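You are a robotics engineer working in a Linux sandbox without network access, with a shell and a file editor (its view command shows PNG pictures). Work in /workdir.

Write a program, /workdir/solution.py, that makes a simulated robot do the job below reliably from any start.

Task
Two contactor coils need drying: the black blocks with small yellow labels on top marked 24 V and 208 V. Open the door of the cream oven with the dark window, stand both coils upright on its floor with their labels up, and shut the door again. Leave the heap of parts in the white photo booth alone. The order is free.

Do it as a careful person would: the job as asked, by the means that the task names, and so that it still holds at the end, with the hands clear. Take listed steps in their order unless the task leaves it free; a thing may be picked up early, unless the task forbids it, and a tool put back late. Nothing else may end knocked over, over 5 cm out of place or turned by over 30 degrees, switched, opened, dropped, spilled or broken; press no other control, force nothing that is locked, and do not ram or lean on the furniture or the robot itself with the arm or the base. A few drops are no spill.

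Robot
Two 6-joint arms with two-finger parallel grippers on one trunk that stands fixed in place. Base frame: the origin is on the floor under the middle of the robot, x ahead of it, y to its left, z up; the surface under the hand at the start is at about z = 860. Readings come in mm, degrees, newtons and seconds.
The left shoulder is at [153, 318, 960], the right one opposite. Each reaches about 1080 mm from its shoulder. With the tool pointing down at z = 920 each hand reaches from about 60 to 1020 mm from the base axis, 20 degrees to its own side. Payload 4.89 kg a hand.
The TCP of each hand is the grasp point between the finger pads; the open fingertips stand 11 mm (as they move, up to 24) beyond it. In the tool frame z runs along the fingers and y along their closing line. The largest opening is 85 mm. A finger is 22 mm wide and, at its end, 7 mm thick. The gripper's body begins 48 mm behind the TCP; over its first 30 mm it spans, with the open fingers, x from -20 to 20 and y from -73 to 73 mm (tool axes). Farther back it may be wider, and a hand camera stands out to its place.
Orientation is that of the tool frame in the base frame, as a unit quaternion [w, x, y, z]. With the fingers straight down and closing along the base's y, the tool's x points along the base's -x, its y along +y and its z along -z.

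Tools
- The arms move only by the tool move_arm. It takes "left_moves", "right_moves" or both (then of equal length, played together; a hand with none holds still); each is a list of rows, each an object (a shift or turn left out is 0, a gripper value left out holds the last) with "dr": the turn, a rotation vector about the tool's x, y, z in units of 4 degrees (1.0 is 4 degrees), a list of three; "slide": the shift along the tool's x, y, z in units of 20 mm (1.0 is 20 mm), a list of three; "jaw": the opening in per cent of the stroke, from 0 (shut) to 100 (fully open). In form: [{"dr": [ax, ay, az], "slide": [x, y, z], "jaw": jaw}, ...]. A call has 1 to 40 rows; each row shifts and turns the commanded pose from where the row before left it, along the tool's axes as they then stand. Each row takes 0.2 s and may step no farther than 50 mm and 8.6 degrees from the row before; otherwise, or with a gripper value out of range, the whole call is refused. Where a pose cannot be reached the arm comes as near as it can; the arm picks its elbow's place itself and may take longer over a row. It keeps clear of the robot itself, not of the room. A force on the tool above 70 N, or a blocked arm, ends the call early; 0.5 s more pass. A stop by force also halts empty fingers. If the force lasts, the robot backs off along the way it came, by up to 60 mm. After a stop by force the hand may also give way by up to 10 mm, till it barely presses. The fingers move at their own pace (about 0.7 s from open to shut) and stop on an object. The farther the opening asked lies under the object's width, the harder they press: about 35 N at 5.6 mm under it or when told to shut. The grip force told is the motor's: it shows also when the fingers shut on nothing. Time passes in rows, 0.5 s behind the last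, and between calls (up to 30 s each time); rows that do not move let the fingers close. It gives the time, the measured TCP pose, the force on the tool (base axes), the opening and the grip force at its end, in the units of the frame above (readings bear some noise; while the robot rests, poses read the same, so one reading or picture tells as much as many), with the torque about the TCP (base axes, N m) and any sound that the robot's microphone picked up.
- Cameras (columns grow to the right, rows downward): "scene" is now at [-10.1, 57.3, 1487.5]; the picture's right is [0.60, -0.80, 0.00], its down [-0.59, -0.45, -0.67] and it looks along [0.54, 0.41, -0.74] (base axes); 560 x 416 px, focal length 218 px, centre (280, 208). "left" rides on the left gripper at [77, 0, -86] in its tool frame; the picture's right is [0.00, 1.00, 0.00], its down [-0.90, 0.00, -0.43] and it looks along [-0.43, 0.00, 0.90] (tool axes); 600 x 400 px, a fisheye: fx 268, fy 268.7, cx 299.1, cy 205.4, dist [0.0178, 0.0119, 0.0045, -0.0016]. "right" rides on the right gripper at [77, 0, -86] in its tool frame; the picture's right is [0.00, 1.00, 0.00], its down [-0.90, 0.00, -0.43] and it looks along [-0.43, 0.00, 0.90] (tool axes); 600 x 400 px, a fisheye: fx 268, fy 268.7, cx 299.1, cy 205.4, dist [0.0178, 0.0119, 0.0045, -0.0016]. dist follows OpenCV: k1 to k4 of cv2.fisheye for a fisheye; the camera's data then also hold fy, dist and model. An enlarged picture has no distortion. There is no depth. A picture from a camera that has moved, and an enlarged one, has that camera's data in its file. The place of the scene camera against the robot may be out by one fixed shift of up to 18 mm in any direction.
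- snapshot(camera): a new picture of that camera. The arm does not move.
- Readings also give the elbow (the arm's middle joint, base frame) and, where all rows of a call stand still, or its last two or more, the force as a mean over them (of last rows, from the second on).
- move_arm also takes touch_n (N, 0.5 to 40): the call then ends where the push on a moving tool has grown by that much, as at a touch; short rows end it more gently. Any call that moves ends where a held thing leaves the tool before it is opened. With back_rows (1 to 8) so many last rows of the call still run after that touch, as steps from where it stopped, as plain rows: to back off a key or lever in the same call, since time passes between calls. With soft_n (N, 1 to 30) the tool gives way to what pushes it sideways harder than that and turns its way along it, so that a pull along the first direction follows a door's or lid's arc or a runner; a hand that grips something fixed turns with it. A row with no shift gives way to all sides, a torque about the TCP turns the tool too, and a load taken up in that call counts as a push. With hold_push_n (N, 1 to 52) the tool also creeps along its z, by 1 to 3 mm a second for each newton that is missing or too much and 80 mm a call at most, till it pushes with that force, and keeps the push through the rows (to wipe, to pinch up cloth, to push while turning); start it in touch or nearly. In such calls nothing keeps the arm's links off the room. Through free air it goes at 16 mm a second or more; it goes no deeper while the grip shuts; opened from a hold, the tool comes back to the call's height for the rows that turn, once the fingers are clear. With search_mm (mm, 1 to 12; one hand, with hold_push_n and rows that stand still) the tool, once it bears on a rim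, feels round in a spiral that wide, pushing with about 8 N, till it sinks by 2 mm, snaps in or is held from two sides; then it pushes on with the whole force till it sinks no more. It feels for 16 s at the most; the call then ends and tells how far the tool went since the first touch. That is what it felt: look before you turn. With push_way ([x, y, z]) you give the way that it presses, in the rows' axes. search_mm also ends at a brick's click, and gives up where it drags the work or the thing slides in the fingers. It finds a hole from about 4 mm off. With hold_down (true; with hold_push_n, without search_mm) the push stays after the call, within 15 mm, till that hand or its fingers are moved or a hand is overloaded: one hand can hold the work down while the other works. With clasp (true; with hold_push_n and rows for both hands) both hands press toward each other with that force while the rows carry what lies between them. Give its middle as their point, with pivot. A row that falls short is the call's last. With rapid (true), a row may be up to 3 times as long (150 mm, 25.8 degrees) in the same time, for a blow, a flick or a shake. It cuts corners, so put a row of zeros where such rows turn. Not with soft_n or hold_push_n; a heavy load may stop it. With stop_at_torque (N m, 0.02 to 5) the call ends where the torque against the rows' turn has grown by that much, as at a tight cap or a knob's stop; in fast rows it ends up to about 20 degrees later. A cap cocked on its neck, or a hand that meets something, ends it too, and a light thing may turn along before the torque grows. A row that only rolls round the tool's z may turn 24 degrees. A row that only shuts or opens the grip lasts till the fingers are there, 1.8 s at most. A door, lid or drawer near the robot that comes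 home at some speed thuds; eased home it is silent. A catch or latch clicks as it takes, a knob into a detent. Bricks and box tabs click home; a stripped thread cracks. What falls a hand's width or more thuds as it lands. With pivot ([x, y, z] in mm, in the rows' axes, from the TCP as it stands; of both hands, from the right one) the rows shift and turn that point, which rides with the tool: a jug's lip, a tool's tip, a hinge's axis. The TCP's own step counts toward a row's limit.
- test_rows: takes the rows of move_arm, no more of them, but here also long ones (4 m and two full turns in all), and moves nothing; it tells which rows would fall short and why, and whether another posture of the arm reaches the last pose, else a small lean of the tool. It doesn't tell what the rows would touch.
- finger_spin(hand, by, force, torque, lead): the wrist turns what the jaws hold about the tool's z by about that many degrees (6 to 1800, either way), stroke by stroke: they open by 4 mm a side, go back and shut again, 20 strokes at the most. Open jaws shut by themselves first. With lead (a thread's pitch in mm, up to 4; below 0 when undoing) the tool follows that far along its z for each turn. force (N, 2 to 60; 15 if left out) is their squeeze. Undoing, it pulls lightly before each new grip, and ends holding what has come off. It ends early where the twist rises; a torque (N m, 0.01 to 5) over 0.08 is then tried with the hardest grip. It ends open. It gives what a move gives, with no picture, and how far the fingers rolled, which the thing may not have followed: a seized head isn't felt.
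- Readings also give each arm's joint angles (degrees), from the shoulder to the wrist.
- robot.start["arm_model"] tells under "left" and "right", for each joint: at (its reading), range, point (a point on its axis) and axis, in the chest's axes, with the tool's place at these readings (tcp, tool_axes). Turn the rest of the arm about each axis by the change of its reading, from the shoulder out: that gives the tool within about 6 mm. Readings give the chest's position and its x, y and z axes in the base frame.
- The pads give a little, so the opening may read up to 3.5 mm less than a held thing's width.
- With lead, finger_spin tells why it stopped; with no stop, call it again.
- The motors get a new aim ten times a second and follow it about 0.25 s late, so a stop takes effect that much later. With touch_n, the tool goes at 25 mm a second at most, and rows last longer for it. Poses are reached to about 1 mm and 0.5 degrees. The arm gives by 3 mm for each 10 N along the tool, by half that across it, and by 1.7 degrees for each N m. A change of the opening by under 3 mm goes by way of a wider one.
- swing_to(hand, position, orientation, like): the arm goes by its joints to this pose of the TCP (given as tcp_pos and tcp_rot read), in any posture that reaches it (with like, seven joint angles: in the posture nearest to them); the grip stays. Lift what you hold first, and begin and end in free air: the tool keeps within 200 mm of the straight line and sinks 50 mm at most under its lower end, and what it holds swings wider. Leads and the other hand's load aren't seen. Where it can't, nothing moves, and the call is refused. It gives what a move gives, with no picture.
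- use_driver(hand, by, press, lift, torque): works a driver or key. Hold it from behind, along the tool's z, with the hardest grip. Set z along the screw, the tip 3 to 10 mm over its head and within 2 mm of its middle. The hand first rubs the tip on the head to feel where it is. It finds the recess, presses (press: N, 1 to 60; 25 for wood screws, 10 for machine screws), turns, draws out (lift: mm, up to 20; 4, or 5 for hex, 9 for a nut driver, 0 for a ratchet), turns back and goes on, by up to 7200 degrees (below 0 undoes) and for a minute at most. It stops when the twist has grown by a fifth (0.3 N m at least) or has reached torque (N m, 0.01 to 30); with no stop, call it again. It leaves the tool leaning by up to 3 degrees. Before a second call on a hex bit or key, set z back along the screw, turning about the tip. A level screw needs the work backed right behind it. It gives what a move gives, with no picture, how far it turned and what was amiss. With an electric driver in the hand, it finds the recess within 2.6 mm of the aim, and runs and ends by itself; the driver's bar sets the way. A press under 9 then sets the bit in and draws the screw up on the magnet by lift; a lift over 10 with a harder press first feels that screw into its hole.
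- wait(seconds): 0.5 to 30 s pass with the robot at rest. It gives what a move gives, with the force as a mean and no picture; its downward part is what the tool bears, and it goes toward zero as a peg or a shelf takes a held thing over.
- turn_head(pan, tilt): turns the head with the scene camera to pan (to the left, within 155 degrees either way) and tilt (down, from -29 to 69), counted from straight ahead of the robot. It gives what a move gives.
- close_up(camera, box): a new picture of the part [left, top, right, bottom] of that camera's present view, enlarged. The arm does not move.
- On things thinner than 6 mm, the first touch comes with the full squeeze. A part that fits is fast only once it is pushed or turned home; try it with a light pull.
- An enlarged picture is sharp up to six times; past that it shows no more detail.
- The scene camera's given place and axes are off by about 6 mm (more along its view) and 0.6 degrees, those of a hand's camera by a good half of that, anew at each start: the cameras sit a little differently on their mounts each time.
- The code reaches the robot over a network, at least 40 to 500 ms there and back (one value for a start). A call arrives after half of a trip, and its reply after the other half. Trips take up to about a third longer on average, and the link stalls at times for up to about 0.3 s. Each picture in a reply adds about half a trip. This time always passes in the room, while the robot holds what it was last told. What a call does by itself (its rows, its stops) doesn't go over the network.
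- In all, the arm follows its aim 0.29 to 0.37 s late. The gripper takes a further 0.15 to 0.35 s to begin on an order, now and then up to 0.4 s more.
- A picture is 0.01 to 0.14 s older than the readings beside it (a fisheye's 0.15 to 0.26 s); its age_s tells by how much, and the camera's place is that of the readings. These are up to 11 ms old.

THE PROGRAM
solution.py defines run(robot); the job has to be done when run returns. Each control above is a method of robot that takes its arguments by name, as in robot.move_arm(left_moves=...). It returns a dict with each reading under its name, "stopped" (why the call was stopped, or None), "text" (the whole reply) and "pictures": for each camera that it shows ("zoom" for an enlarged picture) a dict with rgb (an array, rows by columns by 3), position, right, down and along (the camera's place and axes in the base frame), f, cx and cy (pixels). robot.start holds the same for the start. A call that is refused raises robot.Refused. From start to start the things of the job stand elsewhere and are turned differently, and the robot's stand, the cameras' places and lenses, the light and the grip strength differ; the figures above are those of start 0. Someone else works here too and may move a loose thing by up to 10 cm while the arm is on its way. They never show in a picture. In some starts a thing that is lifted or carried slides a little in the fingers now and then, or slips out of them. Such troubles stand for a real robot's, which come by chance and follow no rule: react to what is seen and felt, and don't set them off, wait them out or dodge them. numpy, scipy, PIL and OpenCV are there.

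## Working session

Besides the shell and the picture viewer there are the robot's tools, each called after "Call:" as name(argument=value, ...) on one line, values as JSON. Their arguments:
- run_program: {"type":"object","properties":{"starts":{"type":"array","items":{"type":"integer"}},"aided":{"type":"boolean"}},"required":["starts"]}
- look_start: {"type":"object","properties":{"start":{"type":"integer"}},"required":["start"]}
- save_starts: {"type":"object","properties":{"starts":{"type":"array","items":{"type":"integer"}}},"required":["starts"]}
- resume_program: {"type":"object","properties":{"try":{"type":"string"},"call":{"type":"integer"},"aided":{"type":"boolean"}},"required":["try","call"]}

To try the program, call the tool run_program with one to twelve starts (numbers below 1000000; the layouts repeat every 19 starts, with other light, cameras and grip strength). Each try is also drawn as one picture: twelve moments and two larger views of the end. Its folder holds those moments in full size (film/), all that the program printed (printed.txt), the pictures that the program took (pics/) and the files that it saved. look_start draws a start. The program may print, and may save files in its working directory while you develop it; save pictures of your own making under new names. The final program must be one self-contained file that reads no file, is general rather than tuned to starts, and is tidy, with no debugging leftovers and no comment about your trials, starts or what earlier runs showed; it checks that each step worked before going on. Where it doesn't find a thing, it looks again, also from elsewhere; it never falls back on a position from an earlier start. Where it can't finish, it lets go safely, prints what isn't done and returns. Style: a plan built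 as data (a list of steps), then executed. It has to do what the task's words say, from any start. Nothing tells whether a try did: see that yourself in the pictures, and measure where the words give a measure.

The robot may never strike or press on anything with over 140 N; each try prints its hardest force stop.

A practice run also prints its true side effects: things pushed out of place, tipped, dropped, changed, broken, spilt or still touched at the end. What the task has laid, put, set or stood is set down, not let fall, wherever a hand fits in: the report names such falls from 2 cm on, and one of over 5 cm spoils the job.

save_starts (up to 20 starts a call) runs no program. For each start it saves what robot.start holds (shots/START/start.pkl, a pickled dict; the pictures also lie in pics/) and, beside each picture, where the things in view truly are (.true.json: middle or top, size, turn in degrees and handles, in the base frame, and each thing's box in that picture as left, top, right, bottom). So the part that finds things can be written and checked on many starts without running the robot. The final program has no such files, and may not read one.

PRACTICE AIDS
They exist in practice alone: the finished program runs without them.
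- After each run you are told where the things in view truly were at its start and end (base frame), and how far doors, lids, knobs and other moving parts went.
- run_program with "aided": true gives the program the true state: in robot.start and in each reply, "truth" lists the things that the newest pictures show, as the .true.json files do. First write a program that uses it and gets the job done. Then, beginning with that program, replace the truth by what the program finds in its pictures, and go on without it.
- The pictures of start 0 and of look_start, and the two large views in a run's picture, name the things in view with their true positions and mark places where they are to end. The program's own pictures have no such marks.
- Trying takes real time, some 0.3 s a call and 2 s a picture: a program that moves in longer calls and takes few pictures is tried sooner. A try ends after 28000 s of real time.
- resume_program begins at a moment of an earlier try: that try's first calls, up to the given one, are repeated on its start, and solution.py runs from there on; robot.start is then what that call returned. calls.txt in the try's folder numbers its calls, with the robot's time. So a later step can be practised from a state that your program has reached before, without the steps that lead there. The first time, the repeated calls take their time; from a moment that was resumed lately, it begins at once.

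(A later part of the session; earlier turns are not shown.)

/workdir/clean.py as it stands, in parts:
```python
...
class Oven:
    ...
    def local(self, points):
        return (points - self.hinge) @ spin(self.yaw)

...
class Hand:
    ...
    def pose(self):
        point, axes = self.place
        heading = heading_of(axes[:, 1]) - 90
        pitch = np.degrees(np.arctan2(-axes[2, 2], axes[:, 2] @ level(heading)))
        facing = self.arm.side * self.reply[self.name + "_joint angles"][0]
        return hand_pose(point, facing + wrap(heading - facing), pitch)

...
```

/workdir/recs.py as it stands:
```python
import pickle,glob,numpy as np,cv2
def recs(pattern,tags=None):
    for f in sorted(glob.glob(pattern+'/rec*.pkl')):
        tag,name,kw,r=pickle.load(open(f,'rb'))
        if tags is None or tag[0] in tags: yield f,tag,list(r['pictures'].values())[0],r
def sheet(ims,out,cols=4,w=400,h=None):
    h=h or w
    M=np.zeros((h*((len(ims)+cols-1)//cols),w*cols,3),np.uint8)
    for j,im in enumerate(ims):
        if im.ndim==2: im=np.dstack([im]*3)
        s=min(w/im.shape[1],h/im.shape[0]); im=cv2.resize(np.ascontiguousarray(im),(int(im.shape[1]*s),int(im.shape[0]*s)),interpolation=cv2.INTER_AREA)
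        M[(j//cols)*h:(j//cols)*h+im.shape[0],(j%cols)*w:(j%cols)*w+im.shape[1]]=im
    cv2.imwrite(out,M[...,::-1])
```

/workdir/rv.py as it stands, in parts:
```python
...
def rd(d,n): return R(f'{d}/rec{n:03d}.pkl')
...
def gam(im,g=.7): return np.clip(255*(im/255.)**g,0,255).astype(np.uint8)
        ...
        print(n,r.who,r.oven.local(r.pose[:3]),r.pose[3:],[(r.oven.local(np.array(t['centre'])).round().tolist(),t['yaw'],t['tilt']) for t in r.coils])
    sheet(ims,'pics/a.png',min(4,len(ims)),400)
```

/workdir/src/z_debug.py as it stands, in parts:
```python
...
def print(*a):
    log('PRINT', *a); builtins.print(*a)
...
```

Call:
run_program(starts=[2,6,11,4], aided=true)

```text
start 2: the program ran to its end; ended at 798 s after 293 calls; force stops 0; side effects: coil tipped; picture: runs/016_start2/film.png
truly, at the start (base frame, mm): dryer door middle [880.0, 297.0, 988.0], turned to 0.0 degrees (shut 0.0, open 110.0); contactor coil middle [510.0, 346.0, 896.0], turned -40.0 degrees; coil dryer chamber top [990.0, 293.0, 900.0], turned -90.0 degrees; contactor coil middle [613.0, 112.0, 896.0], turned -119.0 degrees; lid middle [620.0, 30.0, 949.0], turned -90.0 degrees; screw jar middle [620.0, 30.0, 906.0], turned -90.0 degrees; test card middle [460.0, 25.0, 860.0], turned 0.0 degrees; kitchen scale middle [550.0, -150.0, 869.0], turned -90.0 degrees; kitchen scale tare button middle [464.0, -205.0, 879.0], slid to -0.0 (shut 0.0, open 2.0); rubber stamp middle [693.0, 10.0, 899.0], turned -80.0 degrees; ink pad middle [778.0, 20.0, 866.0], turned -90.0 degrees
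truly, at the end (base frame, mm): dryer door middle [773.0, 440.0, 988.0], turned to 107.9 degrees (shut 0.0, open 110.0); contactor coil middle [933.0, 341.0, 936.0], turned 30.0 degrees; coil dryer chamber top [990.0, 293.0, 900.0], turned -90.0 degrees; contactor coil middle [705.0, 102.0, 870.0], turned -120.0 degrees; kitchen scale tare button middle [464.0, -205.0, 879.0], slid to -0.0 (shut 0.0, open 2.0); kitchen scale middle [550.0, -150.0, 869.0], turned -90.0 degrees
truly, parts that move: dryer door turns from 0 (shut) to 110 (open) degrees: 0 at the start, 0 to 108 on the way, 107.9 at the end; kitchen scale tare button slides from 0 (shut) to 2 (open) mm: -0 at the start, -0 to -0 on the way, -0 at the end; dryer heat dial turns from -50 (shut) to 50 (open) degrees: -50 at the start, -50 to -50 on the way, -50 at the end; dryer heat switch turns from -25 (shut) to 25 (open) degrees: -25 at the start, -25 to -25 on the way, -25 at the end; printer power switch turns from -25 (shut) to 25 (open) degrees: -25 at the start, -25 to -25 on the way, -25 at the end; print key slides from 0 (shut) to 4 (open) mm: -0 at the start, -0 to -0 on the way, -0 at the end; printer lid turns from 0 (shut) to 105 (open) degrees: -0 at the start, -0 to -0 on the way, -0 at the end
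stand the first coil in the oven: the coil met something on its way: stopped in row 5 (left hand): the force on the tool changed by as much as was asked; the commanded pose now lies on the row's line, as far along as the tool got
stand the first coil in the oven: the coil met something on its way: stopped in row 5 (left hand): the force on the tool changed by as much as was asked; the commanded pose now lies on the row's line, as far along as the tool got
stand the second coil in the oven: the coil has slid too far in the fingers
let go: the coil slipped out of the fingers
stand the second coil in the oven: no way to move a coil to a better place
stand the second coil in the oven: no way to move a coil to a better place
stand the second coil in the oven: no way to move a coil to a better place
stand the second coil in the oven: no way to move a coil to a better place
stand the second coil in the oven: no way to move a coil to a better place
stand the second coil in the oven: no way to move a coil to a better place
stand the second coil in the oven: no way to move a coil to a better place
stand the second coil in the oven: no way to move a coil to a better place
stand the second coil in the oven: no way to move a coil to a better place
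Not done: stand the second coil in the oven; shut the door; take the hands away

start 6: the program ran to its end; ended at 1015 s after 358 calls; force stops 0; side effects: none; picture: runs/016_start6/film.png
truly, at the start (base frame, mm): dryer door middle [979.0, 298.0, 988.0], turned to 0.0 degrees (shut 0.0, open 110.0); contactor coil middle [745.0, 193.0, 896.0], turned -76.0 degrees; coil dryer chamber top [1090.0, 293.0, 900.0], turned -90.0 degrees; contactor coil middle [659.0, 406.0, 896.0], turned 78.0 degrees; test card middle [560.0, 25.0, 860.0], turned 0.0 degrees; lid middle [720.0, 30.0, 949.0], turned -90.0 degrees; screw jar middle [720.0, 30.0, 906.0], turned -90.0 degrees; kitchen scale tare button middle [564.0, -205.0, 879.0], slid to -0.0 (shut 0.0, open 2.0); kitchen scale middle [650.0, -150.0, 869.0], turned -90.0 degrees
truly, at the end (base frame, mm): dryer door middle [979.0, 298.0, 988.0], turned to 0.0 degrees (shut 0.0, open 110.0); contactor coil middle [1036.0, 341.0, 936.0], turned 30.0 degrees; coil dryer chamber top [1090.0, 293.0, 900.0], turned -90.0 degrees; contactor coil middle [1036.0, 265.0, 936.0], turned 5.0 degrees; kitchen scale tare button middle [564.0, -205.0, 879.0], slid to -0.0 (shut 0.0, open 2.0)
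truly, parts that move: dryer door turns from 0 (shut) to 110 (open) degrees: 0 at the start, 0 to 107.3 on the way, 0 at the end; kitchen scale tare button slides from 0 (shut) to 2 (open) mm: -0 at the start, -0 to -0 on the way, -0 at the end; dryer heat dial turns from -50 (shut) to 50 (open) degrees: -50 at the start, -50 to -50 on the way, -50 at the end; dryer heat switch turns from -25 (shut) to 25 (open) degrees: -25 at the start, -25 to -25 on the way, -25 at the end; printer power switch turns from -25 (shut) to 25 (open) degrees: -25 at the start, -25 to -25 on the way, -25 at the end; print key slides from 0 (shut) to 4 (open) mm: -0 at the start, -0 to -0 on the way, -0 at the end; printer lid turns from 0 (shut) to 105 (open) degrees: -0 at the start, -0 to -0 on the way, -0 at the end
stand the first coil in the oven: the coil has slid too far in the fingers
stand the first coil in the oven: the coil has slid too far in the fingers
stand the first coil in the oven: the coil has slid too far in the fingers
stand the first coil in the oven: the coil has slid too far in the fingers
stand the first coil in the oven: the coil has slid too far in the fingers
stand the second coil in the oven: the coil has slid too far in the fingers
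stand the second coil in the oven: the coil has slid too far in the fingers
stand the second coil in the oven: the coil has slid too far in the fingers
stand the second coil in the oven: the coil has slid too far in the fingers
stand the second coil in the oven: the coil has slid too far in the fingers
stand the second coil in the oven: the coil has slid too far in the fingers
Done: both coils stand in the oven and its door is shut.

start 11: the program ran to its end; ended at 522 s after 167 calls; force stops 0; side effects: none; picture: runs/016_start11/film.png
truly, at the start (base frame, mm): dryer door middle [829.0, -252.0, 988.0], turned to 0.0 degrees (shut 0.0, open 110.0); contactor coil middle [476.0, -172.0, 896.0], turned -150.0 degrees; coil dryer chamber top [940.0, -257.0, 900.0], turned -90.0 degrees; contactor coil middle [523.0, -245.0, 896.0], turned 124.0 degrees; lid middle [570.0, -520.0, 949.0], turned -90.0 degrees; screw jar middle [570.0, -520.0, 906.0], turned -90.0 degrees; test card middle [410.0, -525.0, 860.0], turned 0.0 degrees; rubber stamp middle [700.0, -456.0, 899.0], turned -80.0 degrees; dryer heat dial middle [831.0, -400.0, 986.0], turned to -50.0 degrees (shut -50.0, open 50.0)
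truly, at the end (base frame, mm): dryer door middle [722.0, -111.0, 988.0], turned to 106.9 degrees (shut 0.0, open 110.0); contactor coil middle [476.0, -172.0, 896.0], turned -150.0 degrees; coil dryer chamber top [940.0, -257.0, 900.0], turned -90.0 degrees; contactor coil middle [523.0, -245.0, 896.0], turned 124.0 degrees; lid middle [570.0, -520.0, 949.0], turned -90.0 degrees; test card middle [410.0, -525.0, 860.0], turned 0.0 degrees; screw jar middle [570.0, -520.0, 906.0], turned -90.0 degrees
truly, parts that move: dryer door turns from 0 (shut) to 110 (open) degrees: 0 at the start, 0 to 106.9 on the way, 106.9 at the end; dryer heat dial turns from -50 (shut) to 50 (open) degrees: -50 at the start, -50 to -50 on the way, -50 at the end; dryer heat switch turns from -25 (shut) to 25 (open) degrees: -25 at the start, -25 to -25 on the way, -25 at the end; printer power switch turns from -25 (shut) to 25 (open) degrees: -25 at the start, -25 to -25 on the way, -25 at the end; kitchen scale tare button slides from 0 (shut) to 2 (open) mm: -0 at the start, -0 to -0 on the way, -0 at the end; print key slides from 0 (shut) to 4 (open) mm: -0 at the start, -0 to -0 on the way, -0 at the end; printer lid turns from 0 (shut) to 105 (open) degrees: -0 at the start, -0 to -0 on the way, -0 at the end
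stand the first coil in the oven: the coil is no longer where it was
stand the first coil in the oven: the coil is no longer where it was
stand the first coil in the oven: the coil is no longer where it was
stand the first coil in the oven: the coil is no longer where it was
stand the first coil in the oven: the coil is no longer where it was
stand the first coil in the oven: the coil is no longer where it was
stand the first coil in the oven: the coil is no longer where it was
stand the first coil in the oven: the coil is no longer where it was
stand the first coil in the oven: the coil is no longer where it was
stand the first coil in the oven: the coil is no longer where it was
Not done: stand the first coil in the oven; stand the second coil in the oven; shut the door; take the hands away

start 4: the program ran to its end; ended at 595 s after 214 calls; force stops 0; side effects: none; picture: runs/016_start4/film.png
truly, at the start (base frame, mm): dryer door middle [729.0, 248.0, 988.0], turned to 0.0 degrees (shut 0.0, open 110.0); contactor coil middle [316.0, 163.0, 896.0], turned -19.0 degrees; coil dryer chamber top [840.0, 243.0, 900.0], turned -90.0 degrees; contactor coil middle [253.0, 226.0, 896.0], turned -91.0 degrees; lid middle [470.0, -20.0, 949.0], turned -90.0 degrees; screw jar middle [470.0, -20.0, 906.0], turned -90.0 degrees; rubber stamp middle [600.0, -75.0, 899.0], turned -80.0 degrees; dryer heat dial middle [731.0, 100.0, 986.0], turned to -50.0 degrees (shut -50.0, open 50.0); test card middle [310.0, -25.0, 860.0], turned 0.0 degrees; kitchen scale middle [400.0, -200.0, 869.0], turned -90.0 degrees; printer power switch middle [707.0, -176.0, 945.0], turned to -25.0 degrees (shut -25.0, open 25.0); ink pad middle [685.0, -65.0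, 866.0], turned -90.0 degrees; dryer heat switch middle [726.0, 100.0, 915.0], turned to -25.0 degrees (shut -25.0, open 25.0); print key middle [712.0, -240.0, 935.0], slid to -0.0 (shut 0.0, open 4.0); kitchen scale tare button middle [314.0, -255.0, 879.0], slid to -0.0 (shut 0.0, open 2.0); label roll middle [600.0, -300.0, 886.0], turned -90.0 degrees
truly, at the end (base frame, mm): dryer door middle [729.0, 248.0, 988.0], turned to -0.0 degrees (shut 0.0, open 110.0); contactor coil middle [787.0, 293.0, 936.0], turned -145.0 degrees; coil dryer chamber top [840.0, 243.0, 900.0], turned -90.0 degrees; contactor coil middle [789.0, 223.0, 936.0], turned -170.0 degrees; kitchen scale tare button middle [314.0, -255.0, 879.0], slid to -0.0 (shut 0.0, open 2.0); kitchen scale middle [400.0, -200.0, 869.0], turned -90.0 degrees; label roll middle [600.0, -300.0, 886.0], turned -90.0 degrees; lid middle [470.0, -20.0, 949.0], turned -90.0 degrees
truly, parts that move: dryer door turns from 0 (shut) to 110 (open) degrees: 0 at the start, 0 to 105.1 on the way, -0 at the end; dryer heat dial turns from -50 (shut) to 50 (open) degrees: -50 at the start, -50 to -50 on the way, -50 at the end; printer power switch turns from -25 (shut) to 25 (open) degrees: -25 at the start, -25 to -25 on the way, -25 at the end; dryer heat switch turns from -25 (shut) to 25 (open) degrees: -25 at the start, -25 to -25 on the way, -25 at the end; print key slides from 0 (shut) to 4 (open) mm: -0 at the start, -0 to -0 on the way, -0 at the end; kitchen scale tare button slides from 0 (shut) to 2 (open) mm: -0 at the start, -0 to -0 on the way, -0 at the end; printer lid turns from 0 (shut) to 105 (open) degrees: -0 at the start, -0 to -0 on the way, -0 at the end
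stand the first coil in the oven: the coil has slid too far in the fingers
stand the second coil in the oven: the coil did not touch down
stand the second coil in the oven: the coil has slid too far in the fingers
stand the second coil in the oven: the coil did not touch down
let go: the coil did not touch down
Done: both coils stand in the oven and its door is shut.
```

```bash
cd /workdir; for s in 6 4; do echo == $s; grep -E "held|insertion|PRINT|stop |set_down|fit_coil" runs/016_start$s/log.txt | sed 's/np.float64//; s/array//g; s/stopped in row//; s/; the commanded.* F/ F/' | cut -c1-210 | head -42; done
```

```text
== 6
  39  103.3 fit_coil [Box([-233.9 -217.8   35.5] yaw -77 tilt 0 ERR [ 0.2 -2.3 -0.5] -1 tt 0), 0.92] moved [-1.2 -1.5  0. ]
  44  119.4 held Box([ -29.4 -115.2   86.9] yaw 30 tilt 22 ERR [-4.1 -1.1  2.9] 0 tt 0) 0.69 before Box([ -23.7 -112.4   82.6] yaw 30 tilt 0 ERR [ 1.6  1.6 -1.4] 0 tt 0)
  44  119.4 insertion 10.3 (([ 49.7, -71.3,  81.7]), ([29.9, 36. ]), (8.0))
PRINT stand the first coil in the oven: the coil has slid too far in the fingers
  stop 48 135.4  18 (left hand): the force on the tool changed by as much as was asked F [-0.3, 0.0, 1.7]
  50  139.7 set_down Box([-234.1 -212.6   35.5] yaw -77 tilt 0 ERR [-0.1  3.9 -0.5] 0 tt 0)
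  64  174.0 fit_coil [Box([-234.5 -217.3   35.5] yaw -77 tilt 0 ERR [-0.5 -0.8 -0.5] 0 tt 0), 0.95] moved [-2.5  0.2  0. ]
  69  189.9 held Box([ -25.4 -113.5   84.9] yaw 30 tilt 25 ERR [-0.2  0.6  1.9] -0 tt 0) 0.58 before Box([ -24.6 -113.5   82.8] yaw 30 tilt 0 ERR [ 0.6  0.6 -0.2] -0 tt 0)
  69  189.9 insertion 11.9 (([ 44.8, -74.1,  84.6]), ([29.9, 36. ]), (8.0))
PRINT stand the first coil in the oven: the coil has slid too far in the fingers
  stop 72 205.7  23 (left hand): the force on the tool changed by as much as was asked F [-0.2, -0.5, 0.4]
  74  210.0 set_down Box([-233.5 -216.7   35.5] yaw -77 tilt 0 ERR [ 0.5 -0.2 -0.5] 0 tt 0)
  88  244.4 fit_coil [Box([-233.5 -218.5   35.5] yaw -77 tilt 0 ERR [ 0.5 -2.  -0.5] 0 tt 0), 0.93] moved [-1.5 -1.   0. ]
  93  260.6 held Box([ -29.4 -116.9   88. ] yaw 30 tilt 21 ERR [-3.2 -1.8  4. ] 0 tt 0) 0.66 before Box([ -24.5 -113.6   82.7] yaw 30 tilt 0 ERR [ 1.8  1.5 -1.3] 0 tt 0)
  93  260.6 insertion 10.9 (([ 49. , -70.8,  80.8]), ([29.9, 36. ]), (8.0))
PRINT stand the first coil in the oven: the coil has slid too far in the fingers
  stop 97 276.5  17 (left hand): the force on the tool changed by as much as was asked F [0.3, -0.1, 1.3]
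  99  280.8 set_down Box([-235.1 -212.2   35.5] yaw -77 tilt 0 ERR [-1.1  3.3 -0.5] -0 tt 0)
 113  316.1 fit_coil [Box([-233.7 -217.5   35.5] yaw -77 tilt 0 ERR [ 0.3 -2.  -0.5] 0 tt 0), 0.93] moved [-1.8 -1.2  0. ]
 118  332.2 held Box([ -26.2 -114.3   82. ] yaw 30 tilt 18 ERR [ 0.1  0.8 -4. ] 1 tt 1) 0.49 before Box([ -24.1 -113.5   84.9] yaw 30 tilt 0 ERR [ 2.2  1.5 -1.1] 1 tt 1)
 118  332.2 insertion 10.1 (([ 42.1, -73.3,  88.2]), ([29.9, 36. ]), (8.0))
PRINT stand the first coil in the oven: the coil has slid too far in the fingers
  stop 121 348.0  21 (left hand): the force on the tool changed by as much as was asked F [0.4, 0.0, -0.9]
 123  352.2 set_down Box([-234.  -215.8   35.5] yaw -77 tilt 0 ERR [ 1.  -0.3 -0.5] -0 tt 0)
 137  387.1 fit_coil [Box([-234.7 -217.3   35.5] yaw -79 tilt 0 ERR [ 0.3 -1.8 -0.5] -2 tt 0), 0.93] moved [-1.5 -1.   0. ]
 142  402.8 held Box([ -28.9 -115.4   88. ] yaw 30 tilt 21 ERR [-3.6 -1.3  4. ] -0 tt 0) 0.70 before Box([ -24.  -113.7   82.7] yaw 30 tilt 0 ERR [ 1.3  0.3 -1.3] -0 tt 0)
 142  402.8 insertion 11.7 (([ 48.9, -72.4,  80.7]), ([29.9, 36. ]), (8.0))
PRINT stand the first coil in the oven: the coil has slid too far in the fingers
  stop 146 418.7  17 (left hand): the force on the tool changed by as much as was asked F [0.9, 0.4, 0.5]
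 148  422.9 set_down Box([-234.4 -212.1   35.5] yaw -79 tilt 0 ERR [-0.4  4.4 -0.5] -0 tt 0)
 162  456.8 fit_coil [Box([-234.4 -217.4   35.5] yaw -79 tilt 0 ERR [-0.3 -0.9 -0.5] 0 tt 0), 0.86] moved [-1.8 -0.5  0. ]
 167  473.2 held Box([ -25.4 -113.3   81.1] yaw 30 tilt 5 ERR [ 0.9  0.8 -1.9] -0 tt 0) 0.69 before Box([ -24.3 -112.5   83.5] yaw 30 tilt 0 ERR [1.9 1.5 0.5] -0 tt 0)
 167  473.2 insertion 12.6 (([ 45. , -73.4,  83.7]), ([29.9, 36. ]), (8.0))
  stop 170 482.8  14 (left hand): the force on the tool changed by as much as was asked F [-0.1, 0.6, 0.8]
 172  487.2 set_down Box([ 58.4 -66.6  75.5] yaw 30 tilt 0 ERR [ 1.7  0.3 -0.5] -0 tt 0)
 176  492.5 fit_coil [Box([ 58.5 -67.4  75.5] yaw 30 tilt 0 ERR [ 1.9 -0.5 -0.5] 0 tt 0), 0.53] moved [ 1.5 -0.4  0. ]
 180  497.6 fit_coil [Box([ 58.5 -67.5  75.5] yaw 32 tilt 0 ERR [ 1.8 -0.6 -0.5] 2 tt 0), 0.52] moved [1.5 1.5 0. ]
 190  526.2 fit_coil [Box([-320.6   -2.1   35.5] yaw 79 tilt 0 ERR [-0.1  0.6 -0.5] 1 tt 0), 0.96] moved [-1.8  1.   0. ]
 195  540.3 held Box([ -39.6 -149.7   85.3] yaw 10 tilt 23 ERR [-2.4  0.4  2.3] 1 tt 0) 0.65 before Box([ -36.3 -149.9   83.2] yaw 10 tilt 0 ERR [0.9 0.2 0.2] 1 tt 0)
 195  540.3 insertion 8.2 (([  45.3, -129. ,   84.2]), ([ 9.9, 36. ]), (8.0))
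PRINT stand the second coil in the oven: the coil has slid too far in the fingers
  stop 198 553.9  18 (left hand): the force on the tool changed by as much as was asked F [1.9, -0.1, -0.4]
== 4
  39  108.1 fit_coil [Box([-411.7 -193.4   35.5] yaw -19 tilt 0 ERR [-0.1 -0.3 -0.5] 0 tt 0), 0.95] moved [-1.  1.  0.]
  44  125.6 held Box([-114.3 -128.8   57.6] yaw -159 tilt 7 ERR [-1.8  1.   1.6] -0 tt 1) 0.63 before Box([-111.6 -129.    56. ] yaw -159 tilt 0 ERR [ 0.9  0.8 -0. ] -0 tt 1)
  stop 46 131.2  16 (left hand): the force on the tool changed by as much as was asked F [0.2, -0.6, 1.4]
  48  135.8 set_down Box([-111.9 -130.3   35.5] yaw -160 tilt 0 ERR [-1.4  0.5 -0.5] -0 tt 0)
  50  144.6 fit_coil [Box([-110.4 -131.8   35.5] yaw -160 tilt 0 ERR [ 0.1 -1.  -0.5] -0 tt 0), 0.93] moved [ 1.5 -1.5  0. ]
  55  155.9 held Box([ -21.  -121.1   81. ] yaw -145 tilt 17 ERR [-1.5 -1.1 -3. ] 0 tt 0) 0.50 before Box([ -20.2 -119.9   82.8] yaw -145 tilt 0 ERR [-0.7  0.  -1.2] 0 tt 0)
  55  155.9 insertion 10.0 (([ 41.5, -74.1,  86.7]), ([35.1, 36. ]), (8.0))
PRINT stand the first coil in the oven: the coil has slid too far in the fingers
  stop 57 164.9  23 (left hand): the force on the tool changed by as much as was asked F [0.4, 0.2, -0.3]
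  59  169.6 set_down Box([-111.1 -132.6   35.5] yaw -160 tilt 0 ERR [-1.5 -1.9 -0.5] 1 tt 0)
  73  205.0 fit_coil [Box([-110.9 -132.    35.5] yaw 21 tilt 0 ERR [-1.3 -1.3 -0.5] 2 tt 0), 0.80] moved [-0.8 -0.8  0. ]
  78  216.3 held Box([ -21.4 -121.2   80.8] yaw 35 tilt 14 ERR [-1.9 -2.3 -3.2] 1 tt 0) 0.54 before Box([ -20.9 -120.3   83.9] yaw 35 tilt 0 ERR [-1.4 -1.3 -0.1] 1 tt 0)
  78  216.3 insertion 8.0 (([ 45.2, -74.3,  87.3]), ([35.1, 36. ]), (8.0))
  stop 81 227.0  17 (left hand): the force on the tool changed by as much as was asked F [-0.1, 0.6, 0.5]
  83  231.6 set_down Box([ 57.4 -66.1  75.5] yaw 35 tilt 0 ERR [-2.2 -2.  -0.5] -0 tt 0)
  87  237.5 fit_coil [Box([ 59.  -65.7  75.5] yaw 35 tilt 0 ERR [-0.6 -1.6 -0.5] -0 tt 0), 0.66] moved [ 0.  -0.8  0. ]
  91  243.2 fit_coil [Box([ 59.  -65.7  75.5] yaw 35 tilt 0 ERR [-0.6 -1.6 -0.5] -0 tt 0), 0.65] moved [ 0.  -0.8  0. ]
 101  274.8 fit_coil [Box([-474.5 -129.3   35.5] yaw -90 tilt 0 ERR [ 0.   0.7 -0.5] 1 tt 0), 0.76] moved [-1.2  3.2  0. ]
 106  290.2 held Box([-108.6 -128.9   56.8] yaw -160 tilt 1 ERR [ 0.9  0.8 -3.2] 0 tt 1) 0.72 before Box([-109.3 -128.9   58.9] yaw -160 tilt 0 ERR [ 0.2  0.9 -1.1] 0 tt 1)
  stop 108 295.9  15 (left hand): the force on the tool changed by as much as was asked F [0.1, 0.1, -2.6]
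 110  300.6 set_down Box([-109.4 -129.6   35.5] yaw -160 tilt 0 ERR [ 1.1  0.2 -0.5] 0 tt 0)
 112  304.8 fit_coil [Box([-111.4 -131.1   35.5] yaw -160 tilt 0 ERR [-0.9 -1.3 -0.5] 0 tt 0), 0.80] moved [-2.  -1.5  0. ]
 117  315.5 held Box([ -40.  -153.1   79.7] yaw -164 tilt 14 ERR [-3.4 -0.2 -3.3] -0 tt 0) 0.55 before Box([ -37.3 -153.4   83.6] yaw -164 tilt 0 ERR [-0.7 -0.4  0.6] -0 tt 0)
 117  315.5 insertion 5.7 (([  44.7, -137.4,   88.2]), ([10.1, 36. ]), (8.0))
PRINT stand the second coil in the oven: the coil did not touch down
  stop 123 343.1  21 (left hand): the force on the tool changed by as much as was asked F [0.6, 0.6, 1.2]
 125  347.8 set_down Box([-115.1 -131.1   35.5] yaw -160 tilt 0 ERR [-3.6 -0.3 -0.5] 0 tt 0)
 129  353.4 fit_coil [Box([ 59.4 -65.4  75.5] yaw 35 tilt 0 ERR [-0.2 -1.2 -0.5] -0 tt 0), 0.64] moved [ 0.4 -0.4  0. ]
 139  383.9 fit_coil [Box([-113.2 -131.6   35.5] yaw 21 tilt 0 ERR [-1.7 -0.9 -0.5] 1 tt 0), 0.90] moved [-1.2 -1.   0. ]
 144  394.6 held Box([ -37.8 -152.4   79.1] yaw 16 tilt 17 ERR [-1.2 -0.5 -2.9] 0 tt 0) 0.56 before Box([ -37.7 -151.9   83.3] yaw 16 tilt 0 ERR [-1.2  0.   1.3] 0 tt 0)
 144  394.6 insertion 6.6 (([  42.5, -129.9,   89.3]), ([16.1, 36. ]), (8.0))
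PRINT stand the second coil in the oven: the coil has slid too far in the fingers
  stop 146 402.9  20 (left hand): the force on the tool changed by as much as was asked F [0.7, -0.3, -0.1]
 148  407.3 set_down Box([-113.3 -131.2   35.5] yaw 20 tilt 0 ERR [-1.8 -1.4 -0.5] 0 tt 0)
 152  413.0 fit_coil [Box([ 59.4 -65.4  75.5] yaw 35 tilt 0 ERR [-0.2 -1.2 -0.5] -0 tt 0), 0.65] moved [ 0.4 -0.4  0. ]
 162  445.1 fit_coil [Box([-113.  -131.    35.5] yaw 21 tilt 0 ERR [-1.5 -1.3 -0.5] 1 tt 0), 0.82] moved [-1. -1.  0.]
 167  455.8 held Box([ -34.  -151.4   78.2] yaw 16 tilt 14 ERR [ 2.6  1.5 -4.8] 0 tt 0) 0.57 before Box([ -36.5 -152.5   83.8] yaw 16 tilt 0 ERR [0.  0.4 0.8] 0 tt 0)
 167  455.8 insertion 9.4 (([  35.9, -131.6,   89.8]), ([16.1, 36. ]), (8.0))
PRINT stand the second coil in the oven: the coil did not touch down
PRINT let go: the coil did not touch down
 179  494.5 fit_coil [Box([ 59.3 -65.5  75.5] yaw 35 tilt 0 ERR [-0.4 -1.4 -0.5] -0 tt 0), 0.63] moved [2.2 1.5 0. ]
 189  525.5 fit_coil [Box([-111.7 -131.4   35.5] yaw 21 tilt 0 ERR [-0.2 -0.6 -0.5] 1 tt 0), 0.90] moved [ 0.2 -0.8  0. ]
```

```bash
cd /workdir && for s in 2 11; do echo == $s; grep -E "held|insertion|PRINT|stop |set_down|fit_coil|plan_|find_head" runs/016_start$s/log.txt | sed 's/np.float64//; s/array//g; s/stopped in row//; s/; the commanded.* F/ F/' | cut -c1-220 | head -$((s==2?44:6)); done
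```

```text
== 2
  37   93.4 plan_stowing Box([-263.4 -297.5   35.5] yaw 60 tilt 0 ERR [ 1.7  1.5 -0.5] -1 tt 0) -> None cpu 19
  37   93.4 plan_stowing Box([-365.9  -63.8   35.5] yaw -41 tilt 0 ERR [ 3.7  1.9 -0.5] -1 tt 0) -> [[-354, -74, 61, 139, 40], [-42, -121, 87, 30, 40]] cpu 20
  39  109.8 fit_coil [Box([-369.4  -65.3   35.5] yaw -41 tilt 0 ERR [ 0.2  0.4 -0.5] -1 tt 0), 0.89] moved [-3.5 -1.5  0. ]
  44  127.2 held Box([ -28.4 -112.1   81.3] yaw -150 tilt 11 ERR [-4.1 -2.6 33.3] -0 tt 0) 0.66 before Box([ -28.7 -112.5   83.4] yaw -150 tilt 0 ERR [-4.4 -3.1 35.4] -0 tt 0)
  44  127.2 insertion 7.4 (([ 40.4, -74.1,  85.3]), ([29.6, 40. ]), (8.0))
  stop 46 130.9  5 (left hand): the force on the tool changed by as much as was asked F [-0.8, -0.4, -1.3]
PRINT stand the first coil in the oven: the coil met something on its way:  5 (left hand): the force on the tool changed by as much as was asked; the commanded pose now lies on the row's line, as far along as the tool go
  stop 49 143.2  2 (left hand): the force on the tool changed by as much as was asked F [0.2, -0.3, -1.2]
  51  148.0 set_down Box([-364.5  -64.7   35.5] yaw -42 tilt 0 ERR [ 2.  -3.1 -0.5] -1 tt 0)
  63  175.4 plan_stowing Box([-262.8 -297.5   35.5] yaw 60 tilt 0 ERR [ 2.3  1.5 -0.5] -1 tt 0) -> None cpu 28
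  63  175.4 plan_stowing Box([-363.3  -59.4   35.5] yaw -41 tilt 0 ERR [ 3.3  2.3 -0.5] -0 tt 0) -> [[-352, -69, 61, 139, 40], [-104, -109, 81, 47, 40], [-42, -121, 87, 30, 40]] cpu 29
  65  190.4 fit_coil [Box([-367.3  -60.4   35.5] yaw -41 tilt 0 ERR [-0.7  1.3 -0.5] -0 tt 0), 0.90] moved [-4. -1.  0.]
  70  208.0 held Box([ -27.3 -113.9   76.8] yaw -151 tilt 1 ERR [-1.1 -0.4 29.8] 0 tt 0) 0.58 before Box([ -28.8 -115.2   82.6] yaw -151 tilt 0 ERR [-2.5 -1.7 35.6] 0 tt 0)
  70  208.0 insertion 6.3 (([ 43.2, -75. ,  85.1]), ([29.6, 40. ]), (8.0))
  stop 72 211.6  5 (left hand): the force on the tool changed by as much as was asked F [-0.4, 0.4, -2.0]
PRINT stand the first coil in the oven: the coil met something on its way:  5 (left hand): the force on the tool changed by as much as was asked; the commanded pose now lies on the row's line, as far along as the tool go
  stop 75 224.2  3 (left hand): the force on the tool changed by as much as was asked F [-0.2, -0.3, -0.9]
  77  229.2 set_down Box([-364.3  -59.7   35.5] yaw -42 tilt 0 ERR [-0.7 -1.  -0.5] 0 tt 0)
  89  256.8 plan_stowing Box([-263.4 -297.5   35.5] yaw 60 tilt 0 ERR [ 1.7  1.5 -0.5] -1 tt 0) -> None cpu 37
  89  256.8 plan_stowing Box([-359.6  -57.5   35.5] yaw -43 tilt 0 ERR [ 4.   1.1 -0.5] -1 tt 0) -> [[-372, -47, 61, -43, 36], [-38, -122, 87, 30, 36]] cpu 37
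  91  270.2 fit_coil [Box([-362.6  -60.1   35.5] yaw -43 tilt 0 ERR [ 1.  -1.4 -0.5] -1 tt 0), 0.85] moved [-3.  -2.5  0. ]
  96  285.7 held Box([ -23.5 -112.7   75.9] yaw 30 tilt 4 ERR [ 1.7  0.7 -2.1] -0 tt 1) 0.80 before Box([ -24.2 -113.4   84.1] yaw 30 tilt 0 ERR [1.1 0.  6.1] -0 tt 1)
  96  285.7 insertion 11.3 (([ 39.3, -74.8,  89.2]), ([29.6, 36. ]), (8.0))
  stop 99 296.2  14 (left hand): the force on the tool changed by as much as was asked F [-0.6, -0.6, -0.4]
 101  301.1 set_down Box([ 54.2 -66.3  75.5] yaw 30 tilt 0 ERR [ 0.8  1.6 -0.5] -0 tt 0)
 105  306.9 fit_coil [Box([ 55.9 -66.1  75.5] yaw 30 tilt 0 ERR [ 2.4  1.8 -0.5] 0 tt 0), 0.61] moved [-1.1 -1.1  0. ]
 109  312.6 fit_coil [Box([ 55.9 -66.1  75.5] yaw 30 tilt 0 ERR [ 2.4  1.8 -0.5] 0 tt 0), 0.61] moved [-1.1 -1.1  0. ]
 117  330.4 plan_stowing Box([-262.8 -297.5   35.5] yaw 60 tilt 0 ERR [ 2.3  1.5 -0.5] -1 tt 0) -> [[-256, -285, 61, -120, 44], [-50, -145, 87, 10, 44]] cpu 47
 119  345.7 fit_coil [Box([-265.3 -299.8   35.5] yaw 60 tilt 0 ERR [-0.2 -0.8 -0.5] -1 tt 0), 0.79] moved [-2.5 -2.2  0. ]
 124  362.8 held Box([ -38.6 -142.1   83.9] yaw -171 tilt 17 ERR [-2.5  0.4 -0.1] -1 tt 0) 0.61 before Box([ -35.6 -142.1   83.1] yaw -171 tilt 0 ERR [ 0.5  0.4 -0.9] -1 tt 0)
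 124  362.8 insertion 4.4 (([  46.7, -143.5,   84.5]), ([ 4.6, 44. ]), (8.0))
PRINT stand the second coil in the oven: the coil has slid too far in the fingers
  stop 125 372.8  40 (left hand): the held thing left the tool F [0.5, -0.3, 0.1]
PRINT let go: the coil slipped out of the fingers
 133  392.5 fit_coil [Box([ 56.3 -65.8  75.5] yaw 30 tilt 0 ERR [ 2.8  2.1 -0.5] 0 tt 0), 0.60] moved [-0.8 -0.8  0. ]
 147  428.3 fit_coil [Box([-171.2 -308.5   10.5] yaw -120 tilt 90 ERR [ 1.8 -0.1  0.5] 0 tt 90), 0.67] moved [ 1.5 -3.   0. ]
 147  428.3 fit_coil [Box([-171.2 -308.5   10.5] yaw 63 tilt 90 ERR [ 1.8 -0.1  0.5] 3 tt 90), 0.43] moved [ 1.5 -3.   0. ]
 147  428.3 find_head [Box([-171.2 -308.5   10.5] yaw 63 tilt 90 ERR [ 1.8 -0.1  0.5] 3 tt 90), 0.41]
 147  428.3 plan_stowing Box([-171.2 -308.5   10.5] yaw 63 tilt 90 ERR [ 1.8 -0.1  0.5] 3 tt 90) -> None cpu 56
 147  428.3 plan_shift Box([-171.2 -308.5   10.5] yaw 63 tilt 90 ERR [ 1.8 -0.1  0.5] 3 tt 90) -> None cpu 56
PRINT stand the second coil in the oven: no way to move a coil to a better place
 151  438.6 fit_coil [Box([ 55.5 -66.1  75.5] yaw 30 tilt 0 ERR [ 2.1  1.8 -0.5] 0 tt 0), 0.61] moved [-1.5 -1.1  0. ]
 165  474.8 fit_coil [Box([-171.5 -308.9   10.5] yaw 63 tilt 90 ERR [ 1.4 -0.5  0.5] 3 tt 90), 0.43] moved [-2.  -1.5  0. ]
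 165  474.8 fit_coil [Box([-171.  -308.4   10.5] yaw -120 tilt 90 ERR [ 1.9 -0.   0.5] -0 tt 90), 0.68] moved [-1.5 -1.   0. ]
== 11
  37   98.7 plan_stowing Box([-305.8 -104.4   35.5] yaw -56 tilt 0 ERR [ 0.5 -0.  -0.5] -0 tt 0) -> [[-297, -117, 61, 124, 40], [-180, -99, 75, 65, 40], [-46, -104, 87, 20, 40]] cpu 19
  39  114.6 fit_coil [Box([-305.1 -105.6   35.5] yaw -56 tilt 0 ERR [ 1.2 -1.3 -0.5] -0 tt 0), 0.57] moved [ 0.8 -1.2  0. ]
PRINT stand the first coil in the oven: the coil is no longer where it was
  51  143.8 plan_stowing Box([-306.5 -104.4   35.5] yaw -56 tilt 0 ERR [-0.2 -0.  -0.5] -0 tt 0) -> [[-298, -117, 61, 124, 40], [-84, -66, 87, 31, 40], [-46, -104, 87, 20, 40]] cpu 27
  53  157.8 fit_coil [Box([-304.2 -106.6   35.5] yaw -56 tilt 0 ERR [ 2.1 -2.3 -0.5] -0 tt 0), 0.60] moved [ 2.2 -2.2  0. ]
PRINT stand the first coil in the oven: the coil is no longer where it was
```

```bash
cd /workdir && cat > cs.py <<'EOF'
from rv import *
import sys
ims=[]
for a in sys.argv[2:]:
    d,ns=a.split(':')
    for n in ns.split(','):
        r=rd(glob.glob('runs/'+d)[-1],int(n)); im=np.ascontiguousarray(gam(r.pic['rgb'],.7)[::-1,::-1]); cv2.putText(im,f'{d[-7:]} {n} {r.who}',(5,25),0,.8,(255,0,0),2); ims.append(im)
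        print(d,n,r.who,r.oven.local(r.pose[:3]),r.pose[3:],[(r.oven.local(np.array(t['centre'])).round().tolist(),t['yaw'],t['tilt']) for t in r.coils])
sheet(ims,'pics/a.png',int(sys.argv[1]),380)
EOF
python cs.py 5 016_start2:44,70,96,124,143,145,147 016_start6:44 016_start4:44 016_start11:39
```

```text
016_start2 44 see_load [ -41.9 -120.2   86.9] [29.8 40. ] [([-24.0, -109.0, 48.0], -150.0, 0), ([-265.0, -299.0, 36.0], -119.0, 0)]
016_start2 70 see_load [ -42.1 -122.7   86.2] [29.3 40.2] [([-26.0, -113.0, 47.0], -151.0, 0), ([-265.0, -299.0, 36.0], -119.0, 0)]
016_start2 96 see_load [ -38.2 -121.5   87.6] [29.7 35.9] [([-25.0, -113.0, 78.0], 30.0, 1), ([-265.0, -299.0, 36.0], -119.0, 0)]
016_start2 124 see_load [ -49.8 -144.6   86.7] [ 9.5 44.3] [([53.0, -68.0, 76.0], 30.0, 0), ([-36.0, -142.0, 84.0], 10.0, 0)]
016_start2 143 find_head [-116.6 -336.4  164.3] [-30.  98.] [([53.0, -68.0, 76.0], 30.0, 0), ([-173.0, -308.0, 10.0], -120.0, 90)]
016_start2 145 find_head [-240.2 -268.   177.7] [-30.1  53. ] [([53.0, -68.0, 76.0], 30.0, 0), ([-173.0, -308.0, 10.0], -120.0, 90)]
016_start2 147 find_head [ -52.9 -372.1  102.2] [-90.2  99.4] [([53.0, -68.0, 76.0], 30.0, 0), ([-173.0, -308.0, 10.0], -120.0, 90)]
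016_start6 44 see_load [ -37.6 -120.6   86.1] [30.1 36.1] [([-25.0, -114.0, 84.0], 30.0, 0), ([-320.0, -3.0, 36.0], 78.0, 0)]
016_start4 44 see_load [-117.9 -131.3   74.5] [-159.5  109.7] [([-113.0, -130.0, 56.0], -159.0, 1), ([-475.0, -130.0, 36.0], -91.0, 0)]
016_start11 39 pick [-253.6 -179.8  102.2] [124.1  39.9] [([-354.0, -32.0, 36.0], -150.0, 0), ([-306.0, -104.0, 36.0], 124.0, 0)]
```

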